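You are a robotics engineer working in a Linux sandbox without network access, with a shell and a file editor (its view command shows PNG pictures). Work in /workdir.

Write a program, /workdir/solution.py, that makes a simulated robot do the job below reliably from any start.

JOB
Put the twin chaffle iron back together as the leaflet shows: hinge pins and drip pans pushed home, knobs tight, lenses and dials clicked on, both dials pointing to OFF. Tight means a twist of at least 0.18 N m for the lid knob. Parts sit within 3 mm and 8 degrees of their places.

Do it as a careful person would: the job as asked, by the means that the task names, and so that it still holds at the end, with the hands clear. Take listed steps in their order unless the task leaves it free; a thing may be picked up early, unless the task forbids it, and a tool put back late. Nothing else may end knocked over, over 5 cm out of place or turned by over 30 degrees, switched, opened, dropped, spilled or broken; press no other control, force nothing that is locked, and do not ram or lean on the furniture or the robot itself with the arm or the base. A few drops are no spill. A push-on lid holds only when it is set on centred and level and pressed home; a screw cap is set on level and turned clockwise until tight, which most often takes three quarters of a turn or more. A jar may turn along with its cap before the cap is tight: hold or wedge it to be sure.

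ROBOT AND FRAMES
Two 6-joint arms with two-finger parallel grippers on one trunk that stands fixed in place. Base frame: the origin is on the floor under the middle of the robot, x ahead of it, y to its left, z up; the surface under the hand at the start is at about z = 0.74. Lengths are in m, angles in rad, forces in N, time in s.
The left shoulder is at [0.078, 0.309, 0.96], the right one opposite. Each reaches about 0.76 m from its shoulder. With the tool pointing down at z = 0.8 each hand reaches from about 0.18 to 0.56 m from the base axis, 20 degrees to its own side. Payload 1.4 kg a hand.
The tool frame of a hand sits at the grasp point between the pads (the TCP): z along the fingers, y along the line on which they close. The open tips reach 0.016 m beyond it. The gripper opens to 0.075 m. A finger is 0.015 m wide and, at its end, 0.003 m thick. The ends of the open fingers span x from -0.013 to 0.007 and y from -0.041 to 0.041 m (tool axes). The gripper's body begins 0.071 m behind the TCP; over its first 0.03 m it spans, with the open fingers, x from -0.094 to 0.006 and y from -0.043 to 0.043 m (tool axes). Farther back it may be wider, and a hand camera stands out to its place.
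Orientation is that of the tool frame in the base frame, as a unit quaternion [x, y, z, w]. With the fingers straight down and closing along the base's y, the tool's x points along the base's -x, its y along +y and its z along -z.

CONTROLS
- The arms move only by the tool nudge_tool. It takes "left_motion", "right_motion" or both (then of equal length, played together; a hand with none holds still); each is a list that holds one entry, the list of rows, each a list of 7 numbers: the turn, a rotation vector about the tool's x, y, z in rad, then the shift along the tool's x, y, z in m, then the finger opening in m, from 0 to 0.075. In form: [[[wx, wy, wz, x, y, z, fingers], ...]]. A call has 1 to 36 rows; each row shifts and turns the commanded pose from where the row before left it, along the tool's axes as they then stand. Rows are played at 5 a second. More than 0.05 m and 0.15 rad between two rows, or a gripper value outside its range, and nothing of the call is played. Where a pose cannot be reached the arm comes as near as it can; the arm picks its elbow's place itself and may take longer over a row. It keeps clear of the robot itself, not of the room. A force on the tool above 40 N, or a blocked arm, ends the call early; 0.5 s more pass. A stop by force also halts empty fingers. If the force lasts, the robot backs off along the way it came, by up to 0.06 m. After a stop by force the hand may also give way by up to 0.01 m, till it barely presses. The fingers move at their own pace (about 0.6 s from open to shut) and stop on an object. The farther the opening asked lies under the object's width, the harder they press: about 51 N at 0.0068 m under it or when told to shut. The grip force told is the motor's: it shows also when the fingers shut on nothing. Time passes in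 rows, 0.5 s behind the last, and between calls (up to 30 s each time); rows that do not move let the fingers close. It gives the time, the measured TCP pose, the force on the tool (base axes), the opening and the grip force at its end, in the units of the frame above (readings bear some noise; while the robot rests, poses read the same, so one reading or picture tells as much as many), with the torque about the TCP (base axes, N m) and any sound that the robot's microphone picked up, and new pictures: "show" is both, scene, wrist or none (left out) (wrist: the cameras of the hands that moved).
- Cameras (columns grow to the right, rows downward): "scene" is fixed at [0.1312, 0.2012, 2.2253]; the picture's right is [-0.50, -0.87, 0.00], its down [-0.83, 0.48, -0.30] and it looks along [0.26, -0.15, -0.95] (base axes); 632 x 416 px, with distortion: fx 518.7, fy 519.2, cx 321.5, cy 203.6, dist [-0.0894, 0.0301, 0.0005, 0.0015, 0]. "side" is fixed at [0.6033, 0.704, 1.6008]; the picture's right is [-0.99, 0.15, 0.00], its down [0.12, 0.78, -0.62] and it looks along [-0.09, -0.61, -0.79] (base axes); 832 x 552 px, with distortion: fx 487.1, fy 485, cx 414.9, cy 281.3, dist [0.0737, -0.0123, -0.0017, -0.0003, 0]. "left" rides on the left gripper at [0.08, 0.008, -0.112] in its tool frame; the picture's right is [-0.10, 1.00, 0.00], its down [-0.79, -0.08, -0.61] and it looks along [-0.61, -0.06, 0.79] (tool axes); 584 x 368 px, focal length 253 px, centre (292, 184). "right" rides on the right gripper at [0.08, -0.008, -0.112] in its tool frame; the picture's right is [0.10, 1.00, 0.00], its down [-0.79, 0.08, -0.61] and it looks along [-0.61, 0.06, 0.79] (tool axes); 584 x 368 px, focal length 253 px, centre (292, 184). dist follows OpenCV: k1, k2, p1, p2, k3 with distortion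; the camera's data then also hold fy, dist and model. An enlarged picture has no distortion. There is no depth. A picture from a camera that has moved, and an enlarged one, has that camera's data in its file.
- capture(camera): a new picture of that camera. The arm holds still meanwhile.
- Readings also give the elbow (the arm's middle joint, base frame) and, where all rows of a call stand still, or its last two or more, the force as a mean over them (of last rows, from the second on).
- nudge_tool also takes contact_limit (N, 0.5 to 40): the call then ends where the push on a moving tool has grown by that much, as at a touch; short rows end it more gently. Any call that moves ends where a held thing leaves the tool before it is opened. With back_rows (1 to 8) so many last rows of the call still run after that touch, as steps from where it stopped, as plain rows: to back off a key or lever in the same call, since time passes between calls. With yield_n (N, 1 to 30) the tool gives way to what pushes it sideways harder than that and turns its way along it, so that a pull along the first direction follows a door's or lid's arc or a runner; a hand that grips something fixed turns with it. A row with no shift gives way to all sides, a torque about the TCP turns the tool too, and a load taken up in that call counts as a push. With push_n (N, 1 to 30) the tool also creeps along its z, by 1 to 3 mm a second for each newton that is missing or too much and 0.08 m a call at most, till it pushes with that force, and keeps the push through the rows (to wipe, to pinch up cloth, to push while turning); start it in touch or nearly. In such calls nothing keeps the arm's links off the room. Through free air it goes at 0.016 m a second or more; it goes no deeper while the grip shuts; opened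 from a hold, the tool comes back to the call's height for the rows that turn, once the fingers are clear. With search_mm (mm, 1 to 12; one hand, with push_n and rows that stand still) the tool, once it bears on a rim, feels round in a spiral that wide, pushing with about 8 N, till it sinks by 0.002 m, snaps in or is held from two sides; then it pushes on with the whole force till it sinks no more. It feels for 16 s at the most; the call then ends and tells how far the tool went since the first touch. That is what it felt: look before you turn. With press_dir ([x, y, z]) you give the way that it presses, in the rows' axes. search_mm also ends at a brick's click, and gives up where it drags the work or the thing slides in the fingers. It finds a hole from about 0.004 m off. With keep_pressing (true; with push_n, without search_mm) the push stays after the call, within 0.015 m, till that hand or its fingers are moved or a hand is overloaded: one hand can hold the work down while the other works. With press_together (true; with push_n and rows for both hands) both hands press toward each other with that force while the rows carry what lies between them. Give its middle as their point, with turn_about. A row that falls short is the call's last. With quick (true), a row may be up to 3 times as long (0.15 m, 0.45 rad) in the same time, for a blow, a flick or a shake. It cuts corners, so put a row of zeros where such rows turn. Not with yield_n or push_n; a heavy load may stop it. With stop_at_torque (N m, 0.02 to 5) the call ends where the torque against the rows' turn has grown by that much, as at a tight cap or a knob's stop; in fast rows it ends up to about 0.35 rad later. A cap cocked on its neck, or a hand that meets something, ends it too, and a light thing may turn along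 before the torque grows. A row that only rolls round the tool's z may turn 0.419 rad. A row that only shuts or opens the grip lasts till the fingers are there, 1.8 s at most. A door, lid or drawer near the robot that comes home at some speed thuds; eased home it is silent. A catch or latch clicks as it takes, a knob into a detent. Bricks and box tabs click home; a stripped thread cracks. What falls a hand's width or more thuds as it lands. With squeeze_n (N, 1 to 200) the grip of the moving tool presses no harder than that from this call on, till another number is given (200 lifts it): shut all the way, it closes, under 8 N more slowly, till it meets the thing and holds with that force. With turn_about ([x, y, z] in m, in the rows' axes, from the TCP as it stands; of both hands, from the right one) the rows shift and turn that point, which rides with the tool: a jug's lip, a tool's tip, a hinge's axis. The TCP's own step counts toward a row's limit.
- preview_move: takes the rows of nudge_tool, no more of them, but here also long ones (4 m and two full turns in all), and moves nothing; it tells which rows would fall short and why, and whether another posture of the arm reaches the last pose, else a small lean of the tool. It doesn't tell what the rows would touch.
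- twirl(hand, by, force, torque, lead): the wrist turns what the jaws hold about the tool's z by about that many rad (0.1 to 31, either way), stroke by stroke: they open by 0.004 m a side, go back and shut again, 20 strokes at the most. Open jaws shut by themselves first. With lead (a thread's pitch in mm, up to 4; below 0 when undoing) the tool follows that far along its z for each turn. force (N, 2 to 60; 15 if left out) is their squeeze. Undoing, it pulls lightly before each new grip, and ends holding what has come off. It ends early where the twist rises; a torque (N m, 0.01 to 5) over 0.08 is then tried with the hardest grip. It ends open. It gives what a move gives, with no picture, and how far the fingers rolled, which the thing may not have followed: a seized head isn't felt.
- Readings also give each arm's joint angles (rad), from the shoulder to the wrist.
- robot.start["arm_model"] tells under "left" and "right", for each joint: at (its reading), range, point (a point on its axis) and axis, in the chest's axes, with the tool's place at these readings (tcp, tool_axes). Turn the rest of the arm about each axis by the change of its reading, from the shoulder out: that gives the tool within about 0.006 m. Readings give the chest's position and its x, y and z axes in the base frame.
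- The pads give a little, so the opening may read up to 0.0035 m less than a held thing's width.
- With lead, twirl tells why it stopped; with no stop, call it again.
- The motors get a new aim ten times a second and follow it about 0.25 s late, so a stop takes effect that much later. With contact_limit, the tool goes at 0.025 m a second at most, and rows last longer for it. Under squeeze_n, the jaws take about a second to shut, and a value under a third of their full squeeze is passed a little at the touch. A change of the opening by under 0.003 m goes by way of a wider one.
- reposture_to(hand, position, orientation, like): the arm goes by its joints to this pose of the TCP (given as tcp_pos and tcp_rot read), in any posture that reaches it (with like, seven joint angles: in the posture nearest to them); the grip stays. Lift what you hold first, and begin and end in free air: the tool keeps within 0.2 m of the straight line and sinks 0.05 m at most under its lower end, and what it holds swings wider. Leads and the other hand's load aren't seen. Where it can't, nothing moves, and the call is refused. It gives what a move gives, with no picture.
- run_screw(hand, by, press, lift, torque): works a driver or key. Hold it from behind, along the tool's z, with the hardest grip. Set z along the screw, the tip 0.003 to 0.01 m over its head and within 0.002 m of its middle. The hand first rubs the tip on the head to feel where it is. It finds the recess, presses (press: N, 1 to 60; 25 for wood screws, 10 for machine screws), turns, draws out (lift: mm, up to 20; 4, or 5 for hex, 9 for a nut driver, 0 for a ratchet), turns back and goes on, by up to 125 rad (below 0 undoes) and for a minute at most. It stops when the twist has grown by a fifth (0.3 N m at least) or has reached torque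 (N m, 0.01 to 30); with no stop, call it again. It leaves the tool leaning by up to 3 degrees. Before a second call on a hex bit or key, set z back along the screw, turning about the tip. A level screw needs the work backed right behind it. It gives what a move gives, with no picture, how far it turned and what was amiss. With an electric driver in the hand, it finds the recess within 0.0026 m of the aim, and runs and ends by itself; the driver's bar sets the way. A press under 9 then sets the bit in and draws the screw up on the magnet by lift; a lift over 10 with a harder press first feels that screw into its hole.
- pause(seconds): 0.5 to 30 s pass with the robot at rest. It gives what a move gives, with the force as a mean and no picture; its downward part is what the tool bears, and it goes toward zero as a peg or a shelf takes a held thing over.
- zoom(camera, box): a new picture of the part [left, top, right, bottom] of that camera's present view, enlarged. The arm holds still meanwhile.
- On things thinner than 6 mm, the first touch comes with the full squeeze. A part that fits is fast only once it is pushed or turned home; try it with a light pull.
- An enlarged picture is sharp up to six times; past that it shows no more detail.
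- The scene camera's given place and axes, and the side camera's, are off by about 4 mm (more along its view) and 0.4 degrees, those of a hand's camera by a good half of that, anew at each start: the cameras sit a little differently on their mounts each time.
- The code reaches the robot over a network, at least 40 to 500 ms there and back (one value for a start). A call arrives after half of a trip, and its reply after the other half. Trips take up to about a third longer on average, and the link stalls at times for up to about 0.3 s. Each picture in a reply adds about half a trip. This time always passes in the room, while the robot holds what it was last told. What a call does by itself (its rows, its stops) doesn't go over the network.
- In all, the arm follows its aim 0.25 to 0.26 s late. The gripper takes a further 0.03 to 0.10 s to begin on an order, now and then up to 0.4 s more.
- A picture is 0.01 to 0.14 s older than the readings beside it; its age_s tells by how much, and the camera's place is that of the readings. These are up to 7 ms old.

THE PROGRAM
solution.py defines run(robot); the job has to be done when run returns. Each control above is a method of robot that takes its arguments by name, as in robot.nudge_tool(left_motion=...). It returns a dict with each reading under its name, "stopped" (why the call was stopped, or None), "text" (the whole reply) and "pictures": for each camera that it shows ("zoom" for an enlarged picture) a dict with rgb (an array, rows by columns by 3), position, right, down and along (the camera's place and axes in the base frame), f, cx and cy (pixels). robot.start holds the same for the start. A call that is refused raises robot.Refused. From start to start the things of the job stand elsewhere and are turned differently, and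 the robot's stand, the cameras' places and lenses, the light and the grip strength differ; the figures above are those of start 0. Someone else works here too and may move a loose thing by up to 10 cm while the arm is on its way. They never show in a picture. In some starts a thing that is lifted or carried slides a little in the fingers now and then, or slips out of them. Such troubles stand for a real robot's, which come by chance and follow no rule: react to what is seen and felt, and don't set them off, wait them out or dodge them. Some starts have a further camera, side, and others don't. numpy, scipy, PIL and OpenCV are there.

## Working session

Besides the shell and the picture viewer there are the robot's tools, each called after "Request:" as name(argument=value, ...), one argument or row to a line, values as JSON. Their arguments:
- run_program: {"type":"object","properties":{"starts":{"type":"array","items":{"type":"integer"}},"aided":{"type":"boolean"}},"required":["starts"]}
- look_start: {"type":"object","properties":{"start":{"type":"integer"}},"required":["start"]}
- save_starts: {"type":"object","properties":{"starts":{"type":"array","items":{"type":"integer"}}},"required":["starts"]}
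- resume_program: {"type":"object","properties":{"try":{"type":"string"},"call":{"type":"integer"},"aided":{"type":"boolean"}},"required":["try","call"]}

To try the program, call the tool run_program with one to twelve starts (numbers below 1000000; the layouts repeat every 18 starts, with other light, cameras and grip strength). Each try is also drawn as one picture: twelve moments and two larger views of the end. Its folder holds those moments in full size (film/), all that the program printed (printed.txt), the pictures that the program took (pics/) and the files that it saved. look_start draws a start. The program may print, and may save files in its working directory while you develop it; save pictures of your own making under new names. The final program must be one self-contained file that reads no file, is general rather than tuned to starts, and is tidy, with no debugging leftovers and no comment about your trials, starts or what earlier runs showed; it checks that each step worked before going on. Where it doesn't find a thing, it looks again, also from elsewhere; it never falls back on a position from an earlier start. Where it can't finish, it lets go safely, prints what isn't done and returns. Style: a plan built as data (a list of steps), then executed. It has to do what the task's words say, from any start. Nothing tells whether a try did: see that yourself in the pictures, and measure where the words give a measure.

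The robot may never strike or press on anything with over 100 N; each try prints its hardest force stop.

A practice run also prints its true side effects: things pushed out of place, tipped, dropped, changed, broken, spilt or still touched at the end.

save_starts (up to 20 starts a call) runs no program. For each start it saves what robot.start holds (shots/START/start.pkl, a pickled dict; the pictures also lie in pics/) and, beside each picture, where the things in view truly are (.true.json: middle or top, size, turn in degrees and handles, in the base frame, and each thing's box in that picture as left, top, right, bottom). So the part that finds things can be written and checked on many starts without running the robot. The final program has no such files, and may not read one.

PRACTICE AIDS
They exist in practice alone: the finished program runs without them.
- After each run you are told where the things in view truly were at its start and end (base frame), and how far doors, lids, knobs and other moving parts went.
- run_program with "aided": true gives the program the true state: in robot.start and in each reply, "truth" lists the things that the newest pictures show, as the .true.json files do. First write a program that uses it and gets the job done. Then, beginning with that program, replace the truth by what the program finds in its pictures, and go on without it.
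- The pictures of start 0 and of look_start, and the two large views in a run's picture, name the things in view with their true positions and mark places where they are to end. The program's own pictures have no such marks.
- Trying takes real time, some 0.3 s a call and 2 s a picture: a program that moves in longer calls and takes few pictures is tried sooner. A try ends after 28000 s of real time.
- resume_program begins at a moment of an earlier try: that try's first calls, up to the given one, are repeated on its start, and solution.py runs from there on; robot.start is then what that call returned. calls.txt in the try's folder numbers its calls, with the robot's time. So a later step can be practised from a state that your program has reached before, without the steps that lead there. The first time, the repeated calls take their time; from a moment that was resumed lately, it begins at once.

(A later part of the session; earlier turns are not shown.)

Request:
run_program(
  starts=[300,301,302,303,304,305,306,307,308,309,310,311],
)

```text
start 300: the program ran to its end; ended at 2454 s after 1147 calls; force stops 1, the hardest at 40 N; side effects: none; picture: runs/047_start300/film.png
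truly, at the start (base frame, m): twin chaffle iron base middle [0.534, -0.02, 0.781], turned -90.0 degrees; heating ring middle [0.375, 0.119, 0.744], turned 171.0 degrees; lower waffle plate middle [0.526, 0.216, 0.748], turned 93.0 degrees; upper waffle plate middle [0.408, 0.416, 0.764], turned 29.0 degrees; teal iron lid middle [0.638, 0.396, 0.755], turned 151.0 degrees; hinge pin middle [0.342, 0.209, 0.748], turned 158.0 degrees; drip pan middle [0.79, 0.266, 0.75], turned 76.0 degrees; heating ring middle [0.318, -0.282, 0.744], turned 73.0 degrees; lower waffle plate middle [0.471, -0.274, 0.748], turned -3.0 degrees; upper waffle plate middle [0.382, -0.441, 0.764], turned -119.0 degrees; yellow iron lid middle [0.705, -0.462, 0.755], turned 16.0 degrees; hinge pin middle [0.69, -0.208, 0.748], turned -129.0 degrees; drip pan middle [0.657, -0.316, 0.75], turned -87.0 degrees; lid knob middle [0.302, -0.135, 0.75], turned -135.0 degrees; heat dial middle [0.372, 0.025, 0.749], turned -104.0 degrees; lamp lens middle [0.343, -0.06, 0.747], turned 80.0 degrees
truly, at the end (base frame, m): twin chaffle iron base middle [0.534, -0.02, 0.781], turned -90.0 degrees; heating ring middle [0.547, 0.054, 0.778], turned -165.0 degrees; lower waffle plate middle [0.53, -0.095, 0.792], turned -90.0 degrees; teal iron lid middle [0.562, 0.054, 0.817], turned -89.0 degrees; hinge pin middle [0.624, 0.063, 0.811], turned -90.0 degrees; drip pan middle [0.446, -0.093, 0.76], turned -90.0 degrees; heating ring middle [0.548, -0.094, 0.778], turned 27.0 degrees; lower waffle plate middle [0.53, 0.053, 0.792], turned -90.0 degrees; upper waffle plate middle [0.558, -0.094, 0.82], turned -90.0 degrees; yellow iron lid middle [0.562, -0.094, 0.817], turned -90.0 degrees; hinge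 pin middle [0.624, -0.103, 0.811], turned 89.0 degrees; drip pan middle [0.446, 0.055, 0.76], turned -90.0 degrees; lid knob middle [0.548, -0.094, 0.843], turned 134.0 degrees; heat dial middle [0.452, 0.1, 0.783], turned -92.0 degrees; lamp lens middle [0.452, 0.008, 0.781], turned 84.0 degrees; lid knob middle [0.55, 0.053, 0.843], turned -142.0 degrees
Setback while trying to fit the heating ring (left): the left arm was stopped: stopped in row 17 (left hand): the held thing left the tool; the commanded pose is now the measured one
Setback while trying to fit the heating ring (left): the left arm was stopped: stopped in row 1 (left hand): the force on the tool passed its limit at 40 N (the readings are from after the stop); the commanded pose is now the measured one
The iron is put together.

start 301: the program ran to its end; ended at 2258 s after 1255 calls; force stops 0; side effects: none; picture: runs/047_start301/film.png
truly, at the start (base frame, m): twin chaffle iron base middle [0.527, 0.068, 0.781], turned -89.0 degrees; heating ring middle [0.361, 0.255, 0.744], turned 178.0 degrees; lower waffle plate middle [0.544, 0.337, 0.748], turned -5.0 degrees; upper waffle plate middle [0.312, 0.531, 0.764], turned 2.0 degrees; teal iron lid middle [0.518, 0.522, 0.755], turned -153.0 degrees; hinge pin middle [0.767, 0.393, 0.748], turned -89.0 degrees; drip pan middle [0.693, 0.268, 0.75], turned -177.0 degrees; heating ring middle [0.366, -0.124, 0.744], turned 177.0 degrees; lower waffle plate middle [0.571, -0.162, 0.748], turned -84.0 degrees; upper waffle plate middle [0.417, -0.397, 0.764], turned -11.0 degrees; yellow iron lid middle [0.561, -0.399, 0.755], turned -2.0 degrees; hinge pin middle [0.688, -0.001, 0.748], turned 140.0 degrees; drip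 pan middle [0.724, -0.256, 0.75], turned 136.0 degrees; lid knob middle [0.369, -0.041, 0.75], turned 69.0 degrees; heat dial middle [0.328, 0.174, 0.749], turned -158.0 degrees; lamp lens middle [0.386, 0.423, 0.747], turned -170.0 degrees
truly, at the end (base frame, m): twin chaffle iron base middle [0.45, -0.112, 0.781], turned -87.0 degrees; heating ring middle [0.461, -0.037, 0.778], turned -87.0 degrees; lower waffle plate middle [0.45, -0.187, 0.792], turned -87.0 degrees; upper waffle plate middle [0.479, -0.185, 0.82], turned -86.0 degrees; teal iron lid middle [0.475, -0.036, 0.817], turned -87.0 degrees; hinge pin middle [0.536, -0.024, 0.811], turned -88.0 degrees; drip pan middle [0.358, -0.044, 0.76], turned -87.0 degrees; heating ring middle [0.469, -0.184, 0.778], turned -133.0 degrees; lower waffle plate middle [0.442, -0.039, 0.792], turned -87.0 degrees; upper waffle plate middle [0.471, -0.036, 0.82], turned -87.0 degrees; yellow iron lid middle [0.482, -0.184, 0.817], turned -86.0 degrees; hinge pin middle [0.545, -0.19, 0.811], turned 93.0 degrees; drip pan middle [0.366, -0.191, 0.76], turned -87.0 degrees; lid knob middle [0.469, -0.185, 0.843], turned -40.0 degrees; heat dial middle [0.362, 0.003, 0.783], turned -88.0 degrees; lamp lens middle [0.37, -0.145, 0.781], turned 157.0 degrees
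Setback while trying to bring the base within reach: the left arm was stopped: stopped in row 6 (left hand): the arm was blocked; the commanded pose is now the measured one
Setback while trying to bring the base within reach: the right arm was stopped: stopped in row 6 (right hand): the arm was blocked; the commanded pose is now the measured one
Setback while trying to fit the hinge pin (left): the hinge pin (left) does not go in
The iron is put together.

start 302: the program ran to its end; ended at 2410 s after 1080 calls; force stops 0; side effects: none; picture: runs/047_start302/film.png
truly, at the start (base frame, m): twin chaffle iron base middle [0.577, -0.172, 0.781], turned 4.0 degrees; heating ring middle [0.363, 0.102, 0.744], turned -120.0 degrees; lower waffle plate middle [0.498, 0.176, 0.748], turned -79.0 degrees; upper waffle plate middle [0.384, 0.345, 0.764], turned 66.0 degrees; teal iron lid middle [0.706, 0.241, 0.755], turned -26.0 degrees; hinge pin middle [0.499, 0.053, 0.748], turned -41.0 degrees; drip pan middle [0.644, 0.007, 0.75], turned 115.0 degrees; heating ring middle [0.352, -0.328, 0.744], turned 127.0 degrees; lower waffle plate middle [0.492, -0.41, 0.748], turned -92.0 degrees; upper waffle plate middle [0.343, -0.541, 0.764], turned -91.0 degrees; yellow iron lid middle [0.569, -0.598, 0.755], turned 138.0 degrees; hinge pin middle [0.659, -0.36, 0.748], turned 119.0 degrees; drip pan middle [0.761, -0.432, 0.75], turned -161.0 degrees; lid knob middle [0.304, -0.111, 0.75], turned -135.0 degrees; heat dial middle [0.429, 0.016, 0.749], turned 12.0 degrees; lamp lens middle [0.476, -0.002, 0.747], turned 17.0 degrees
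truly, at the end (base frame, m): twin chaffle iron base middle [0.546, -0.175, 0.781], turned 4.0 degrees; heating ring middle [0.62, -0.156, 0.778], turned -178.0 degrees; lower waffle plate middle [0.621, -0.173, 0.792], turned 3.0 degrees; upper waffle plate middle [0.62, -0.145, 0.82], turned 4.0 degrees; teal iron lid middle [0.471, -0.151, 0.817], turned 5.0 degrees; hinge pin middle [0.458, -0.09, 0.811], turned 4.0 degrees; drip pan middle [0.479, -0.267, 0.76], turned 4.0 degrees; heating ring middle [0.472, -0.165, 0.778], turned -96.0 degrees; lower waffle plate middle [0.473, -0.185, 0.792], turned 4.0 degrees; upper waffle plate middle [0.471, -0.154, 0.82], turned 5.0 degrees; yellow iron lid middle [0.619, -0.143, 0.817], turned 4.0 degrees; hinge pin middle [0.624, -0.079, 0.811], turned -176.0 degrees; drip pan middle [0.625, -0.258, 0.76], turned 4.0 degrees; lid knob middle [0.621, -0.155, 0.843], turned 101.0 degrees; heat dial middle [0.432, -0.264, 0.783], turned 4.0 degrees; lamp lens middle [0.523, -0.258, 0.781], turned 36.0 degrees
The iron is put together.

start 303: the program ran to its end; ended at 2274 s after 1176 calls; force stops 0; side effects: none; picture: runs/047_start303/film.png
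truly, at the start (base frame, m): twin chaffle iron base middle [0.533, 0.016, 0.781], turned -92.0 degrees; heating ring middle [0.324, 0.288, 0.744], turned -162.0 degrees; lower waffle plate middle [0.479, 0.268, 0.748], turned -93.0 degrees; upper waffle plate middle [0.423, 0.431, 0.764], turned 139.0 degrees; teal iron lid middle [0.722, 0.438, 0.755], turned 123.0 degrees; hinge pin middle [0.688, -0.011, 0.748], turned 57.0 degrees; drip pan middle [0.658, 0.289, 0.75], turned -102.0 degrees; heating ring middle [0.325, -0.216, 0.744], turned 23.0 degrees; lower waffle plate middle [0.451, -0.226, 0.748], turned -89.0 degrees; upper waffle plate middle [0.379, -0.374, 0.764], turned 23.0 degrees; yellow iron lid middle [0.573, -0.383, 0.755], turned 80.0 degrees; hinge pin middle [0.701, -0.347, 0.748], turned -47.0 degrees; drip pan middle [0.709, -0.237, 0.75], turned -95.0 degrees; lid knob middle [0.3, 0.171, 0.75], turned 32.0 degrees; heat dial middle [0.392, 0.038, 0.749], turned 178.0 degrees; lamp lens middle [0.291, 0.113, 0.747], turned 62.0 degrees
truly, at the end (base frame, m): twin chaffle iron base middle [0.528, 0.245, 0.781], turned -92.0 degrees; heating ring middle [0.546, 0.318, 0.778], turned -113.0 degrees; lower waffle plate middle [0.528, 0.319, 0.792], turned -92.0 degrees; upper waffle plate middle [0.556, 0.319, 0.82], turned -94.0 degrees; teal iron lid middle [0.559, 0.318, 0.817], turned -93.0 degrees; hinge pin middle [0.614, 0.159, 0.811], turned 88.0 degrees; drip pan middle [0.443, 0.323, 0.76], turned -92.0 degrees; heating ring middle [0.54, 0.17, 0.778], turned -28.0 degrees; lower waffle plate middle [0.52, 0.171, 0.792], turned -92.0 degrees; upper waffle plate middle [0.549, 0.17, 0.82], turned -92.0 degrees; yellow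 iron lid middle [0.553, 0.171, 0.817], turned -92.0 degrees; hinge pin middle [0.622, 0.324, 0.811], turned -93.0 degrees; drip pan middle [0.437, 0.174, 0.76], turned -92.0 degrees; lid knob middle [0.546, 0.32, 0.843], turned 99.0 degrees; heat dial middle [0.441, 0.129, 0.783], turned -91.0 degrees; lamp lens middle [0.448, 0.277, 0.781], turned 47.0 degrees
Setback while trying to fit the hinge pin (left): the fingers did not close on the hinge pin
Setback while trying to fit the lamp lens (left): the lamp lens is not where it was
The iron is put together.

start 304: the program ran to its end; ended at 2244 s after 1146 calls; force stops 0; side effects: none; picture: runs/047_start304/film.png
truly, at the start (base frame, m): twin chaffle iron base middle [0.55, -0.011, 0.781], turned -90.0 degrees; heating ring middle [0.339, 0.255, 0.744], turned 77.0 degrees; lower waffle plate middle [0.481, 0.214, 0.748], turned -83.0 degrees; upper waffle plate middle [0.42, 0.44, 0.764], turned 178.0 degrees; teal iron lid middle [0.695, 0.411, 0.755], turned -98.0 degrees; hinge pin middle [0.619, 0.221, 0.748], turned -113.0 degrees; drip pan middle [0.71, 0.261, 0.75], turned -6.0 degrees; heating ring middle [0.299, -0.096, 0.744], turned -95.0 degrees; lower waffle plate middle [0.479, -0.276, 0.748], turned -96.0 degrees; upper waffle plate middle [0.377, -0.469, 0.764], turned -97.0 degrees; yellow iron lid middle [0.567, -0.445, 0.755], turned -107.0 degrees; hinge pin middle [0.368, -0.108, 0.748], turned 101.0 degrees; drip pan middle [0.625, -0.27, 0.75], turned -78.0 degrees; lid knob middle [0.386, 0.084, 0.75], turned 159.0 degrees; heat dial middle [0.438, 0.338, 0.749], turned 108.0 degrees; lamp lens middle [0.336, 0.18, 0.747], turned 168.0 degrees
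truly, at the end (base frame, m): twin chaffle iron base middle [0.535, 0.017, 0.781], turned -91.0 degrees; heating ring middle [0.551, 0.09, 0.778], turned 126.0 degrees; lower waffle plate middle [0.532, 0.09, 0.792], turned -92.0 degrees; upper waffle plate middle [0.561, 0.089, 0.82], turned -91.0 degrees; teal iron lid middle [0.565, 0.09, 0.817], turned -91.0 degrees; hinge pin middle [0.627, 0.098, 0.811], turned -90.0 degrees; drip pan middle [0.446, -0.057, 0.76], turned -91.0 degrees; heating ring middle [0.548, -0.058, 0.778], turned 170.0 degrees; lower waffle plate middle [0.531, -0.057, 0.792], turned -91.0 degrees; upper waffle plate middle [0.559, -0.057, 0.82], turned -92.0 degrees; yellow iron lid middle [0.563, -0.057, 0.817], turned -91.0 degrees; hinge pin middle [0.624, -0.068, 0.811], turned 89.0 degrees; drip pan middle [0.448, 0.092, 0.76], turned -91.0 degrees; lid knob middle [0.551, 0.09, 0.843], turned -158.0 degrees; heat dial middle [0.455, 0.138, 0.783], turned -89.0 degrees; lamp lens middle [0.453, 0.046, 0.781], turned 115.0 degrees
Setback while trying to fit the heating ring (right): the heating ring is not where it was
Setback while trying to fit the hinge pin (left): the hinge pin (left) has swung aside
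The iron is put together.

start 305: the program ran to its end; ended at 2213 s after 1207 calls; force stops 0; side effects: none; picture: runs/047_start305/film.png
truly, at the start (base frame, m): twin chaffle iron base middle [0.534, -0.07, 0.781], turned -90.0 degrees; heating ring middle [0.314, 0.091, 0.744], turned -97.0 degrees; lower waffle plate middle [0.557, 0.178, 0.748], turned 78.0 degrees; upper waffle plate middle [0.327, 0.386, 0.764], turned -103.0 degrees; teal iron lid middle [0.554, 0.392, 0.755], turned 13.0 degrees; hinge pin middle [0.69, -0.02, 0.748], turned 3.0 degrees; drip pan middle [0.753, 0.251, 0.75], turned 72.0 degrees; heating ring middle [0.303, -0.304, 0.744], turned 167.0 degrees; lower waffle plate middle [0.479, -0.308, 0.748], turned -84.0 degrees; upper waffle plate middle [0.424, -0.469, 0.764], turned 5.0 degrees; yellow iron lid middle [0.639, -0.44, 0.755], turned 178.0 degrees; hinge pin middle [0.358, -0.145, 0.748], turned -156.0 degrees; drip pan middle [0.679, -0.281, 0.75], turned 7.0 degrees; lid knob middle [0.418, 0.16, 0.75], turned -13.0 degrees; heat dial middle [0.685, 0.057, 0.749], turned 153.0 degrees; lamp lens middle [0.339, -0.367, 0.747], turned -165.0 degrees
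truly, at the end (base frame, m): twin chaffle iron base middle [0.53, -0.223, 0.781], turned -90.0 degrees; heating ring middle [0.544, -0.148, 0.778], turned -160.0 degrees; lower waffle plate middle [0.527, -0.298, 0.792], turned -90.0 degrees; upper waffle plate middle [0.555, -0.297, 0.82], turned -89.0 degrees; teal iron lid middle [0.557, -0.149, 0.817], turned -89.0 degrees; hinge pin middle [0.621, -0.305, 0.811], turned 91.0 degrees; drip pan middle [0.443, -0.298, 0.76], turned -90.0 degrees; heating ring middle [0.546, -0.297, 0.778], turned 144.0 degrees; lower waffle plate middle [0.527, -0.15, 0.792], turned -89.0 degrees; upper waffle plate middle [0.554, -0.148, 0.82], turned -90.0 degrees; yellow iron lid middle [0.559, -0.297, 0.817], turned -89.0 degrees; hinge pin middle [0.62, -0.14, 0.811], turned -91.0 degrees; drip pan middle [0.442, -0.151, 0.76], turned -90.0 degrees; lid knob middle [0.544, -0.148, 0.843], turned -74.0 degrees; heat dial middle [0.449, -0.344, 0.783], turned -87.0 degrees; lamp lens middle [0.448, -0.196, 0.781], turned -24.0 degrees
Setback while trying to fit the heating ring (right): the right arm was stopped: stopped in row 13 (right hand): the held thing left the tool; the commanded pose is now the measured one
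Setback while trying to fit the upper plate (right): the upper plate is not where it was
The iron is put together.

start 306: the program ran to its end; ended at 2012 s after 1075 calls; force stops 0; side effects: none; picture: runs/047_start306/film.png
truly, at the start (base frame, m): twin chaffle iron base middle [0.534, -0.02, 0.781], turned -90.0 degrees; heating ring middle [0.285, 0.144, 0.744], turned 142.0 degrees; lower waffle plate middle [0.539, 0.222, 0.748], turned 67.0 degrees; upper waffle plate middle [0.372, 0.323, 0.764], turned -7.0 degrees; teal iron lid middle [0.528, 0.407, 0.755], turned 173.0 degrees; hinge pin middle [0.375, 0.088, 0.748], turned 110.0 degrees; drip pan middle [0.688, 0.21, 0.75], turned -26.0 degrees; heating ring middle [0.312, -0.166, 0.744], turned 93.0 degrees; lower waffle plate middle [0.438, -0.28, 0.748], turned -4.0 degrees; upper waffle plate middle [0.348, -0.453, 0.764], turned 109.0 degrees; yellow iron lid middle [0.521, -0.482, 0.755], turned -10.0 degrees; hinge pin middle [0.683, 0.015, 0.748], turned 127.0 degrees; drip pan middle [0.658, -0.325, 0.75], turned -169.0 degrees; lid knob middle [0.37, 0.21, 0.75], turned 142.0 degrees; heat dial middle [0.321, -0.052, 0.749], turned -154.0 degrees; lamp lens middle [0.35, 0.15, 0.747], turned -93.0 degrees
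truly, at the end (base frame, m): twin chaffle iron base middle [0.482, -0.141, 0.781], turned -89.0 degrees; heating ring middle [0.496, -0.066, 0.778], turned -142.0 degrees; lower waffle plate middle [0.477, -0.066, 0.792], turned -88.0 degrees; upper waffle plate middle [0.509, -0.216, 0.82], turned -88.0 degrees; teal iron lid middle [0.508, -0.066, 0.817], turned -88.0 degrees; hinge pin middle [0.571, -0.056, 0.811], turned -89.0 degrees; drip pan middle [0.396, -0.216, 0.76], turned -89.0 degrees; heating ring middle [0.499, -0.214, 0.778], turned 30.0 degrees; lower waffle plate middle [0.48, -0.216, 0.792], turned -89.0 degrees; upper waffle plate middle [0.505, -0.066, 0.82], turned -88.0 degrees; yellow iron lid middle [0.512, -0.215, 0.817], turned -88.0 degrees; hinge pin middle [0.574, -0.222, 0.811], turned 91.0 degrees; drip pan middle [0.393, -0.069, 0.76], turned -89.0 degrees; lid knob middle [0.499, -0.216, 0.843], turned 100.0 degrees; heat dial middle [0.398, -0.023, 0.783], turned -90.0 degrees; lamp lens middle [0.401, -0.171, 0.781], turned -99.0 degrees
The iron is put together.

start 307: the program ran to its end; ended at 1895 s after 978 calls; force stops 0; side effects: none; picture: runs/047_start307/film.png
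truly, at the start (base frame, m): twin chaffle iron base middle [0.596, -0.064, 0.781], turned -86.0 degrees; heating ring middle [0.344, 0.214, 0.744], turned -134.0 degrees; lower waffle plate middle [0.562, 0.164, 0.748], turned -91.0 degrees; upper waffle plate middle [0.371, 0.357, 0.764], turned 48.0 degrees; teal iron lid middle [0.714, 0.356, 0.755], turned -17.0 degrees; hinge pin middle [0.499, 0.35, 0.748], turned 89.0 degrees; drip pan middle [0.711, 0.164, 0.75], turned -171.0 degrees; heating ring middle [0.386, 0.037, 0.744], turned 180.0 degrees; lower waffle plate middle [0.57, -0.311, 0.748], turned -70.0 degrees; upper waffle plate middle [0.402, -0.532, 0.764], turned -160.0 degrees; yellow iron lid middle [0.719, -0.538, 0.755], turned 152.0 degrees; hinge pin middle [0.566, -0.484, 0.748], turned -106.0 degrees; drip pan middle [0.739, -0.312, 0.75], turned 79.0 degrees; lid knob middle [0.367, 0.132, 0.75], turned 175.0 degrees; heat dial middle [0.351, -0.153, 0.749], turned 111.0 degrees; lamp lens middle [0.321, -0.013, 0.747], turned 111.0 degrees
truly, at the end (base frame, m): twin chaffle iron base middle [0.596, -0.064, 0.781], turned -86.0 degrees; heating ring middle [0.616, -0.137, 0.778], turned 175.0 degrees; lower waffle plate middle [0.587, 0.009, 0.792], turned -85.0 degrees; upper waffle plate middle [0.617, 0.011, 0.82], turned -86.0 degrees; teal iron lid middle [0.619, 0.011, 0.817], turned -86.0 degrees; hinge pin middle [0.68, 0.025, 0.811], turned -85.0 degrees; drip pan middle [0.503, 0.003, 0.76], turned -86.0 degrees; heating ring middle [0.606, 0.011, 0.778], turned 137.0 degrees; lower waffle plate middle [0.599, -0.139, 0.792], turned -86.0 degrees; upper waffle plate middle [0.628, -0.136, 0.82], turned -86.0 degrees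; yellow iron lid middle [0.631, -0.135, 0.817], turned -85.0 degrees; hinge pin middle [0.693, -0.14, 0.811], turned 94.0 degrees; drip pan middle [0.514, -0.146, 0.76], turned -86.0 degrees; lid knob middle [0.607, 0.01, 0.843], turned 90.0 degrees; heat dial middle [0.524, -0.19, 0.783], turned -84.0 degrees; lamp lens middle [0.512, -0.043, 0.781], turned 19.0 degrees
The iron is put together.

start 308: the program ran to its end; ended at 1788 s after 903 calls; force stops 0; side effects: none; picture: runs/047_start308/film.png
truly, at the start (base frame, m): twin chaffle iron base middle [0.523, -0.08, 0.781], turned -93.0 degrees; heating ring middle [0.325, 0.137, 0.744], turned -99.0 degrees; lower waffle plate middle [0.471, 0.153, 0.748], turned 90.0 degrees; upper waffle plate middle [0.342, 0.35, 0.764], turned 143.0 degrees; teal iron lid middle [0.553, 0.355, 0.755], turned 2.0 degrees; hinge pin middle [0.666, 0.127, 0.748], turned -64.0 degrees; drip pan middle [0.678, 0.261, 0.75], turned 86.0 degrees; heating ring middle [0.327, -0.02, 0.744], turned -119.0 degrees; lower waffle plate middle [0.476, -0.321, 0.748], turned -98.0 degrees; upper waffle plate middle [0.404, -0.529, 0.764], turned -56.0 degrees; yellow iron lid middle [0.588, -0.558, 0.755], turned 160.0 degrees; hinge pin middle [0.708, -0.415, 0.748], turned 25.0 degrees; drip pan middle [0.64, -0.312, 0.75], turned -132.0 degrees; lid knob middle [0.361, 0.221, 0.75], turned 129.0 degrees; heat dial middle [0.318, -0.281, 0.749], turned 168.0 degrees; lamp lens middle [0.28, 0.052, 0.747], turned 126.0 degrees
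truly, at the end (base frame, m): twin chaffle iron base middle [0.523, -0.08, 0.781], turned -93.0 degrees; heating ring middle [0.534, -0.154, 0.778], turned 167.0 degrees; lower waffle plate middle [0.516, -0.154, 0.792], turned -92.0 degrees; upper waffle plate middle [0.544, -0.155, 0.82], turned -93.0 degrees; teal iron lid middle [0.554, -0.007, 0.817], turned -92.0 degrees; hinge pin middle [0.616, -0.002, 0.811], turned -93.0 degrees; drip pan middle [0.431, -0.148, 0.76], turned -93.0 degrees; heating ring middle [0.54, -0.008, 0.778], turned 175.0 degrees; lower waffle plate middle [0.522, -0.006, 0.792], turned -92.0 degrees; upper waffle plate middle [0.552, -0.007, 0.82], turned -93.0 degrees; yellow iron lid middle [0.548, -0.155, 0.817], turned -93.0 degrees; hinge pin middle [0.608, -0.168, 0.811], turned 87.0 degrees; drip pan middle [0.439, -0.002, 0.76], turned -93.0 degrees; lid knob middle [0.534, -0.155, 0.843], turned 44.0 degrees; heat dial middle [0.435, -0.196, 0.783], turned -96.0 degrees; lamp lens middle [0.44, -0.104, 0.781], turned 173.0 degrees
The iron is put together.

start 309: the program ran to its end; ended at 1796 s after 787 calls; force stops 0; side effects: none; picture: runs/047_start309/film.png
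truly, at the start (base frame, m): twin chaffle iron base middle [0.579, 0.024, 0.781], turned 0.0 degrees; heating ring middle [0.356, 0.052, 0.744], turned 16.0 degrees; lower waffle plate middle [0.473, 0.311, 0.748], turned -84.0 degrees; upper waffle plate middle [0.358, 0.5, 0.764], turned 13.0 degrees; teal iron lid middle [0.688, 0.496, 0.755], turned -106.0 degrees; hinge pin middle [0.458, 0.198, 0.748], turned 12.0 degrees; drip pan middle [0.665, 0.329, 0.75], turned 13.0 degrees; heating ring middle [0.339, -0.252, 0.744], turned -10.0 degrees; lower waffle plate middle [0.509, -0.221, 0.748], turned 19.0 degrees; upper waffle plate middle [0.423, -0.45, 0.764], turned 10.0 degrees; yellow iron lid middle [0.688, -0.426, 0.755], turned -151.0 degrees; hinge pin middle [0.408, -0.331, 0.748], turned -174.0 degrees; drip pan middle [0.64, -0.246, 0.75], turned -179.0 degrees; lid knob middle [0.534, 0.185, 0.75], turned -50.0 degrees; heat dial middle [0.383, -0.06, 0.749], turned 3.0 degrees; lamp lens middle [0.32, 0.212, 0.747], turned 67.0 degrees
truly, at the end (base frame, m): twin chaffle iron base middle [0.579, 0.024, 0.781], turned 0.0 degrees; heating ring middle [0.506, 0.037, 0.778], turned 86.0 degrees; lower waffle plate middle [0.653, 0.02, 0.792], turned 0.0 degrees; upper waffle plate middle [0.505, 0.048, 0.82], turned -1.0 degrees; teal iron lid middle [0.506, 0.051, 0.817], turned -1.0 degrees; hinge pin middle [0.497, 0.115, 0.811], turned 0.0 degrees; drip pan middle [0.665, 0.329, 0.75], turned 13.0 degrees; heating ring middle [0.652, 0.038, 0.778], turned 44.0 degrees; lower waffle plate middle [0.505, 0.019, 0.792], turned 0.0 degrees; upper waffle plate middle [0.653, 0.048, 0.82], turned -1.0 degrees; yellow iron lid middle [0.654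, 0.052, 0.817], turned 0.0 degrees; hinge pin middle [0.705, 0.094, 0.805], turned -66.0 degrees; drip pan middle [0.64, -0.246, 0.75], turned -179.0 degrees; lid knob middle [0.534, 0.185, 0.75], turned -50.0 degrees; heat dial middle [0.383, -0.06, 0.749], turned 3.0 degrees; lamp lens middle [0.32, 0.212, 0.747], turned 67.0 degrees
Setback while trying to fit the heating ring (left): the heating ring is not where it was
Setback while trying to fit the yellow lid (right): the right arm was stopped: stopped in row 17 (right hand): the held thing left the tool; the commanded pose is now the measured one
Setback while trying to fit the hinge pin (right): the hinge pin (right) does not show in its place
Setback while trying to fit the hinge pin (right): the hinge pin (right) does not show in its place
Setback while trying to fit the hinge pin (right): the hinge pin (right) does not show in its place
Setback while trying to fit the hinge pin (right): the hinge pin cannot be put aside
Setback while trying to fit the hinge pin (right): the hinge pin cannot be put aside
Setback while trying to fit the hinge pin (right): the hinge pin cannot be put aside
Setback while trying to fit the hinge pin (right): the hinge pin cannot be put aside
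Setback while trying to fit the hinge pin (right): the hinge pin cannot be put aside
Setback while trying to fit the hinge pin (right): the hinge pin cannot be put aside
Setback while trying to fit the hinge pin (right): the hinge pin cannot be put aside
Not done: fit the hinge pin (right); fit the lid knob (left); fit the lid knob (right); fit the lamp lens (left); fit the lamp lens (right); fit the heat dial (left); fit the heat dial (right); fit the drip pan (left); fit the drip pan (right); look the iron over

start 310: the program ran to its end; ended at 2575 s after 1162 calls; force stops 0; side effects: none; picture: runs/047_start310/film.png
truly, at the start (base frame, m): twin chaffle iron base middle [0.579, -0.065, 0.781], turned 177.0 degrees; heating ring middle [0.488, 0.098, 0.744], turned -174.0 degrees; lower waffle plate middle [0.488, 0.21, 0.748], turned -91.0 degrees; upper waffle plate middle [0.396, 0.437, 0.764], turned 91.0 degrees; teal iron lid middle [0.566, 0.389, 0.755], turned 109.0 degrees; hinge pin middle [0.694, 0.333, 0.748], turned 126.0 degrees; drip pan middle [0.657, 0.171, 0.75], turned -174.0 degrees; heating ring middle [0.371, -0.093, 0.744], turned 94.0 degrees; lower waffle plate middle [0.487, -0.272, 0.748], turned -82.0 degrees; upper waffle plate middle [0.383, -0.437, 0.764], turned -6.0 degrees; yellow iron lid middle [0.598, -0.476, 0.755], turned 175.0 degrees; hinge pin middle [0.524, -0.366, 0.748], turned 7.0 degrees; drip pan middle [0.651, -0.277, 0.75], turned -154.0 degrees; lid knob middle [0.364, -0.161, 0.75], turned 119.0 degrees; heat dial middle [0.325, 0.168, 0.749], turned -5.0 degrees; lamp lens middle [0.293, -0.011, 0.747], turned -118.0 degrees
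truly, at the end (base frame, m): twin chaffle iron base middle [0.542, -0.039, 0.781], turned 174.0 degrees; heating ring middle [0.468, -0.046, 0.778], turned -163.0 degrees; lower waffle plate middle [0.616, -0.041, 0.792], turned 174.0 degrees; upper waffle plate middle [0.465, -0.056, 0.82], turned 174.0 degrees; teal iron lid middle [0.613, -0.074, 0.817], turned 175.0 degrees; hinge pin middle [0.451, -0.121, 0.811], turned -5.0 degrees; drip pan middle [0.625, 0.041, 0.76], turned 174.0 degrees; heating ring middle [0.615, -0.061, 0.778], turned 30.0 degrees; lower waffle plate middle [0.468, -0.027, 0.792], turned 174.0 degrees; upper waffle plate middle [0.614, -0.071, 0.82], turned 175.0 degrees; yellow iron lid middle [0.466, -0.059, 0.817], turned 174.0 degrees; hinge pin middle [0.616, -0.136, 0.811], turned 174.0 degrees; drip pan middle [0.479, 0.056, 0.76], turned 174.0 degrees; lid knob middle [0.615, -0.061, 0.843], turned 27.0 degrees; heat dial middle [0.431, 0.055, 0.783], turned 174.0 degrees; lamp lens middle [0.578, 0.04, 0.781], turned -49.0 degrees
Setback while trying to bring the base within reach: the right arm was stopped: stopped in row 6 (right hand): the held thing left the tool; the commanded pose is now the measured one
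Setback while trying to fit the drip pan (right): the right arm was stopped: out of reach
Setback while trying to fit the drip pan (right): the drip pan lies the other way up
The iron is put together.

start 311: the program ran to its end; ended at 2027 s after 1060 calls; force stops 0; side effects: none; picture: runs/047_start311/film.png
truly, at the start (base frame, m): twin chaffle iron base middle [0.56, -0.006, 0.781], turned -89.0 degrees; heating ring middle [0.315, 0.222, 0.744], turned -147.0 degrees; lower waffle plate middle [0.542, 0.324, 0.748], turned -84.0 degrees; upper waffle plate middle [0.378, 0.479, 0.764], turned 49.0 degrees; teal iron lid middle [0.602, 0.519, 0.755], turned -68.0 degrees; hinge pin middle [0.36, 0.343, 0.748], turned 137.0 degrees; drip pan middle [0.748, 0.341, 0.75], turned -19.0 degrees; heating ring middle [0.32, -0.2, 0.744], turned -37.0 degrees; lower waffle plate middle [0.456, -0.233, 0.748], turned 93.0 degrees; upper waffle plate middle [0.406, -0.433, 0.764], turned -113.0 degrees; yellow iron lid middle [0.711, -0.4, 0.755], turned -88.0 degrees; hinge pin middle [0.704, 0.043, 0.748], turned 98.0 degrees; drip pan middle [0.592, -0.271, 0.75], turned -76.0 degrees; lid knob middle [0.382, 0.009, 0.75], turned 171.0 degrees; heat dial middle [0.303, 0.075, 0.749], turned -171.0 degrees; lamp lens middle [0.381, 0.264, 0.747], turned 14.0 degrees
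truly, at the end (base frame, m): twin chaffle iron base middle [0.539, -0.131, 0.781], turned -88.0 degrees; heating ring middle [0.551, -0.056, 0.778], turned -88.0 degrees; lower waffle plate middle [0.532, -0.058, 0.792], turned -88.0 degrees; upper waffle plate middle [0.567, -0.204, 0.82], turned -88.0 degrees; teal iron lid middle [0.565, -0.056, 0.817], turned -87.0 degrees; hinge pin middle [0.627, -0.045, 0.811], turned -88.0 degrees; drip pan middle [0.454, -0.207, 0.76], turned -88.0 degrees; heating ring middle [0.556, -0.204, 0.778], turned -97.0 degrees; lower waffle plate middle [0.538, -0.206, 0.792], turned -89.0 degrees; upper waffle plate middle [0.562, -0.057, 0.82], turned -87.0 degrees; yellow iron lid middle [0.57, -0.203, 0.817], turned -87.0 degrees; hinge pin middle [0.632, -0.211, 0.811], turned 92.0 degrees; drip pan middle [0.449, -0.062, 0.76], turned -88.0 degrees; lid knob middle [0.552, -0.058, 0.843], turned 92.0 degrees; heat dial middle [0.462, -0.254, 0.783], turned -91.0 degrees; lamp lens middle [0.458, -0.162, 0.781], turned 33.0 degrees
The iron is put together.
```

```bash
cd /workdir; cmp solution.py /tmp/final_v2.py && echo same; ls runs | tail -15; ls runs/047_start309; wc -l solution.py; ls src dev
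```

```text
same
045_start108
045_start206
046_start105
047_start300
047_start301
047_start302
047_start303
047_start304
047_start305
047_start306
047_start307
047_start308
047_start309
047_start310
047_start311
calls.txt
film
film.png
pics
printed.txt
solution.py
2919 solution.py
dev:
b.sh
build.py
cfg.json
common.py
cp.py
cu.py
dims.pkl
dims1.py
dims2.py
e1.py
e10.py
e11.py
e12.py
e13.py
e14.py
e2.py
e3.py
e4.py
e40.py
e41.py
e42.py
e43.py
e44.py
e45.py
e46.py
e47.py
e48.py
e49.py
e5.py
e50.py
e51.py
e52.py
e53.py
e54.py
e55.py
e56.py
e57.py
e6.py
e7.py
e8.py
e9.py
ed.py
f1.py
f2.py
f3.py
fing.py
fing2.py
fit0.py
fl.py
fr.py
go.sh
hooks.py
k.py
k2.py
k3.py
k4.py
kin.py
l1.py
l2.py
lay.py
lay2.py
lib0.py
loc0.py
m.sh
meas.py
mon.sh
o.py
p1.py
p2.py
p3.py
p4.py
p5.py
pp.py
q1.py
q2.py
q3.py
q4.py
q5.py
q6.py
q7.py
q8.py
q9.py
r1.py
r7.py
r8.py
rp.py
sh0.py
sum.sh
t.py
t1.py
t2.py
t3.py
tools.py
u1.py
u2.py
u3.py
u4.py
u5.py
u6.py
u7.py
u8.py
v.py
v1.py
v2.py
v3.py

src:
a_geom.py
b_shape_core.py
c_fit.py
d_map.py
e_arm.py
f_parts.py
f_steps.py
g_find.py
h_world.py
i_hand.py
j_planner.py
k_skills.py
l_job.py
z_run.py
```

View /workdir/runs/047_start311/film.png

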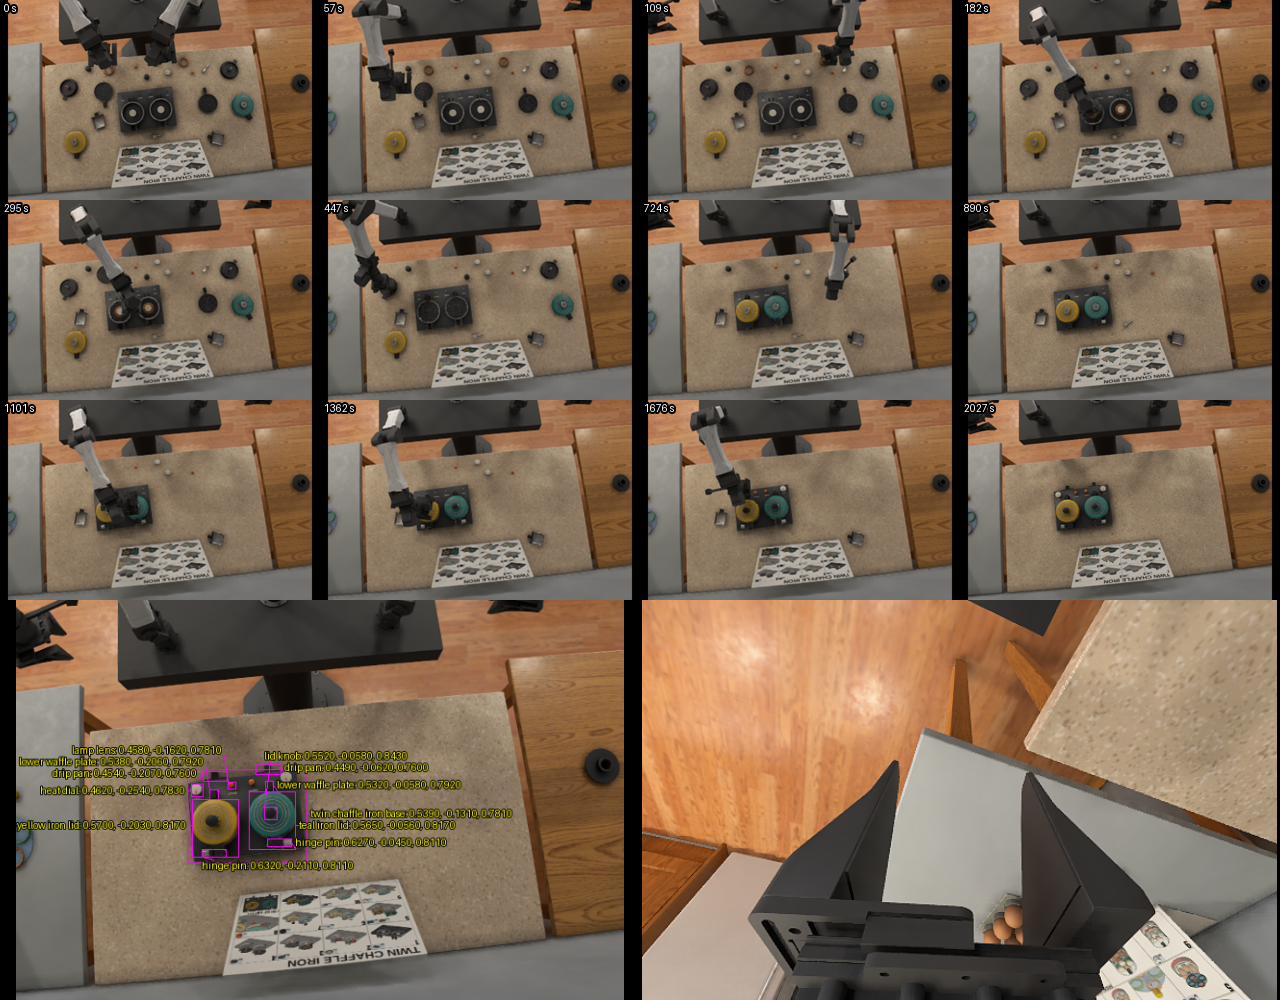

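View /workdir/runs/047_start309/film.png

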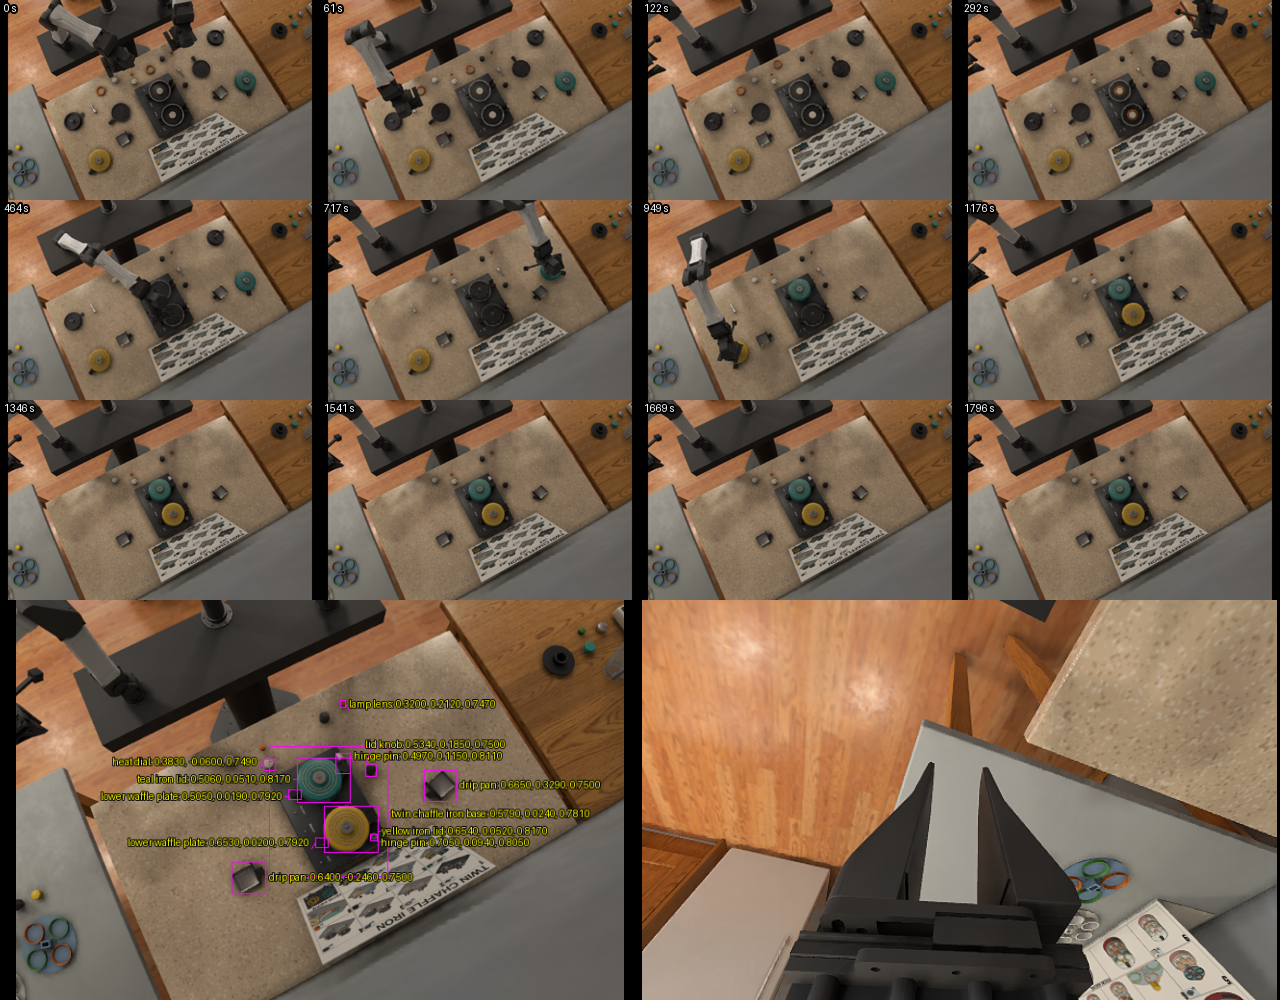

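```bash
cd /workdir; cat runs/047_start309/printed.txt | head -60; wc -l runs/047_start309/calls.txt; ls runs/047_start309/pics | wc -l; ls runs/047_start309/film; wc -l src/*.py; cat dev/pp.py
```

```text
Setback while trying to fit the heating ring (left): the heating ring is not where it was
Setback while trying to fit the yellow lid (right): the right arm was stopped: stopped in row 17 (right hand): the held thing left the tool; the commanded pose is now the measured one
Setback while trying to fit the hinge pin (right): the hinge pin (right) does not show in its place
Setback while trying to fit the hinge pin (right): the hinge pin (right) does not show in its place
Setback while trying to fit the hinge pin (right): the hinge pin (right) does not show in its place
Setback while trying to fit the hinge pin (right): the hinge pin cannot be put aside
Setback while trying to fit the hinge pin (right): the hinge pin cannot be put aside
Setback while trying to fit the hinge pin (right): the hinge pin cannot be put aside
Setback while trying to fit the hinge pin (right): the hinge pin cannot be put aside
Setback while trying to fit the hinge pin (right): the hinge pin cannot be put aside
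Setback while trying to fit the hinge pin (right): the hinge pin cannot be put aside
Setback while trying to fit the hinge pin (right): the hinge pin cannot be put aside
Not done: fit the hinge pin (right); fit the lid knob (left); fit the lid knob (right); fit the lamp lens (left); fit the lamp lens (right); fit the heat dial (left); fit the heat dial (right); fit the drip pan (left); fit the drip pan (right); look the iron over
787 runs/047_start309/calls.txt
854
00_0s.png
01_61s.png
02_122s.png
03_292s.png
04_464s.png
05_717s.png
06_949s.png
07_1176s.png
08_1346s.png
09_1541s.png
10_1669s.png
11_1796s.png
   223 src/a_geom.py
   143 src/b_shape_core.py
   205 src/c_fit.py
   107 src/d_map.py
   226 src/e_arm.py
   282 src/f_parts.py
    88 src/f_steps.py
   125 src/g_find.py
   254 src/h_world.py
   178 src/i_hand.py
   374 src/j_planner.py
   497 src/k_skills.py
   241 src/l_job.py
     7 src/z_run.py
  2950 total
import sys,glob,cv2,numpy as np
R='/workdir/runs/'+sys.argv[1]
L=[cv2.resize(cv2.imread(glob.glob(R+'/pics/%03d_*.png'%int(n))[0]),(584,368)) for n in sys.argv[2:]]
for i,n in zip(L,sys.argv[2:]): cv2.putText(i,n,(5,20),0,0.6,(0,255,255),1)
L+=[0*L[0]]*(-len(L)%2)
cv2.imwrite('/tmp/a.png',np.vstack([np.hstack(L[i:i+2]) for i in range(0,len(L),2)]))
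```

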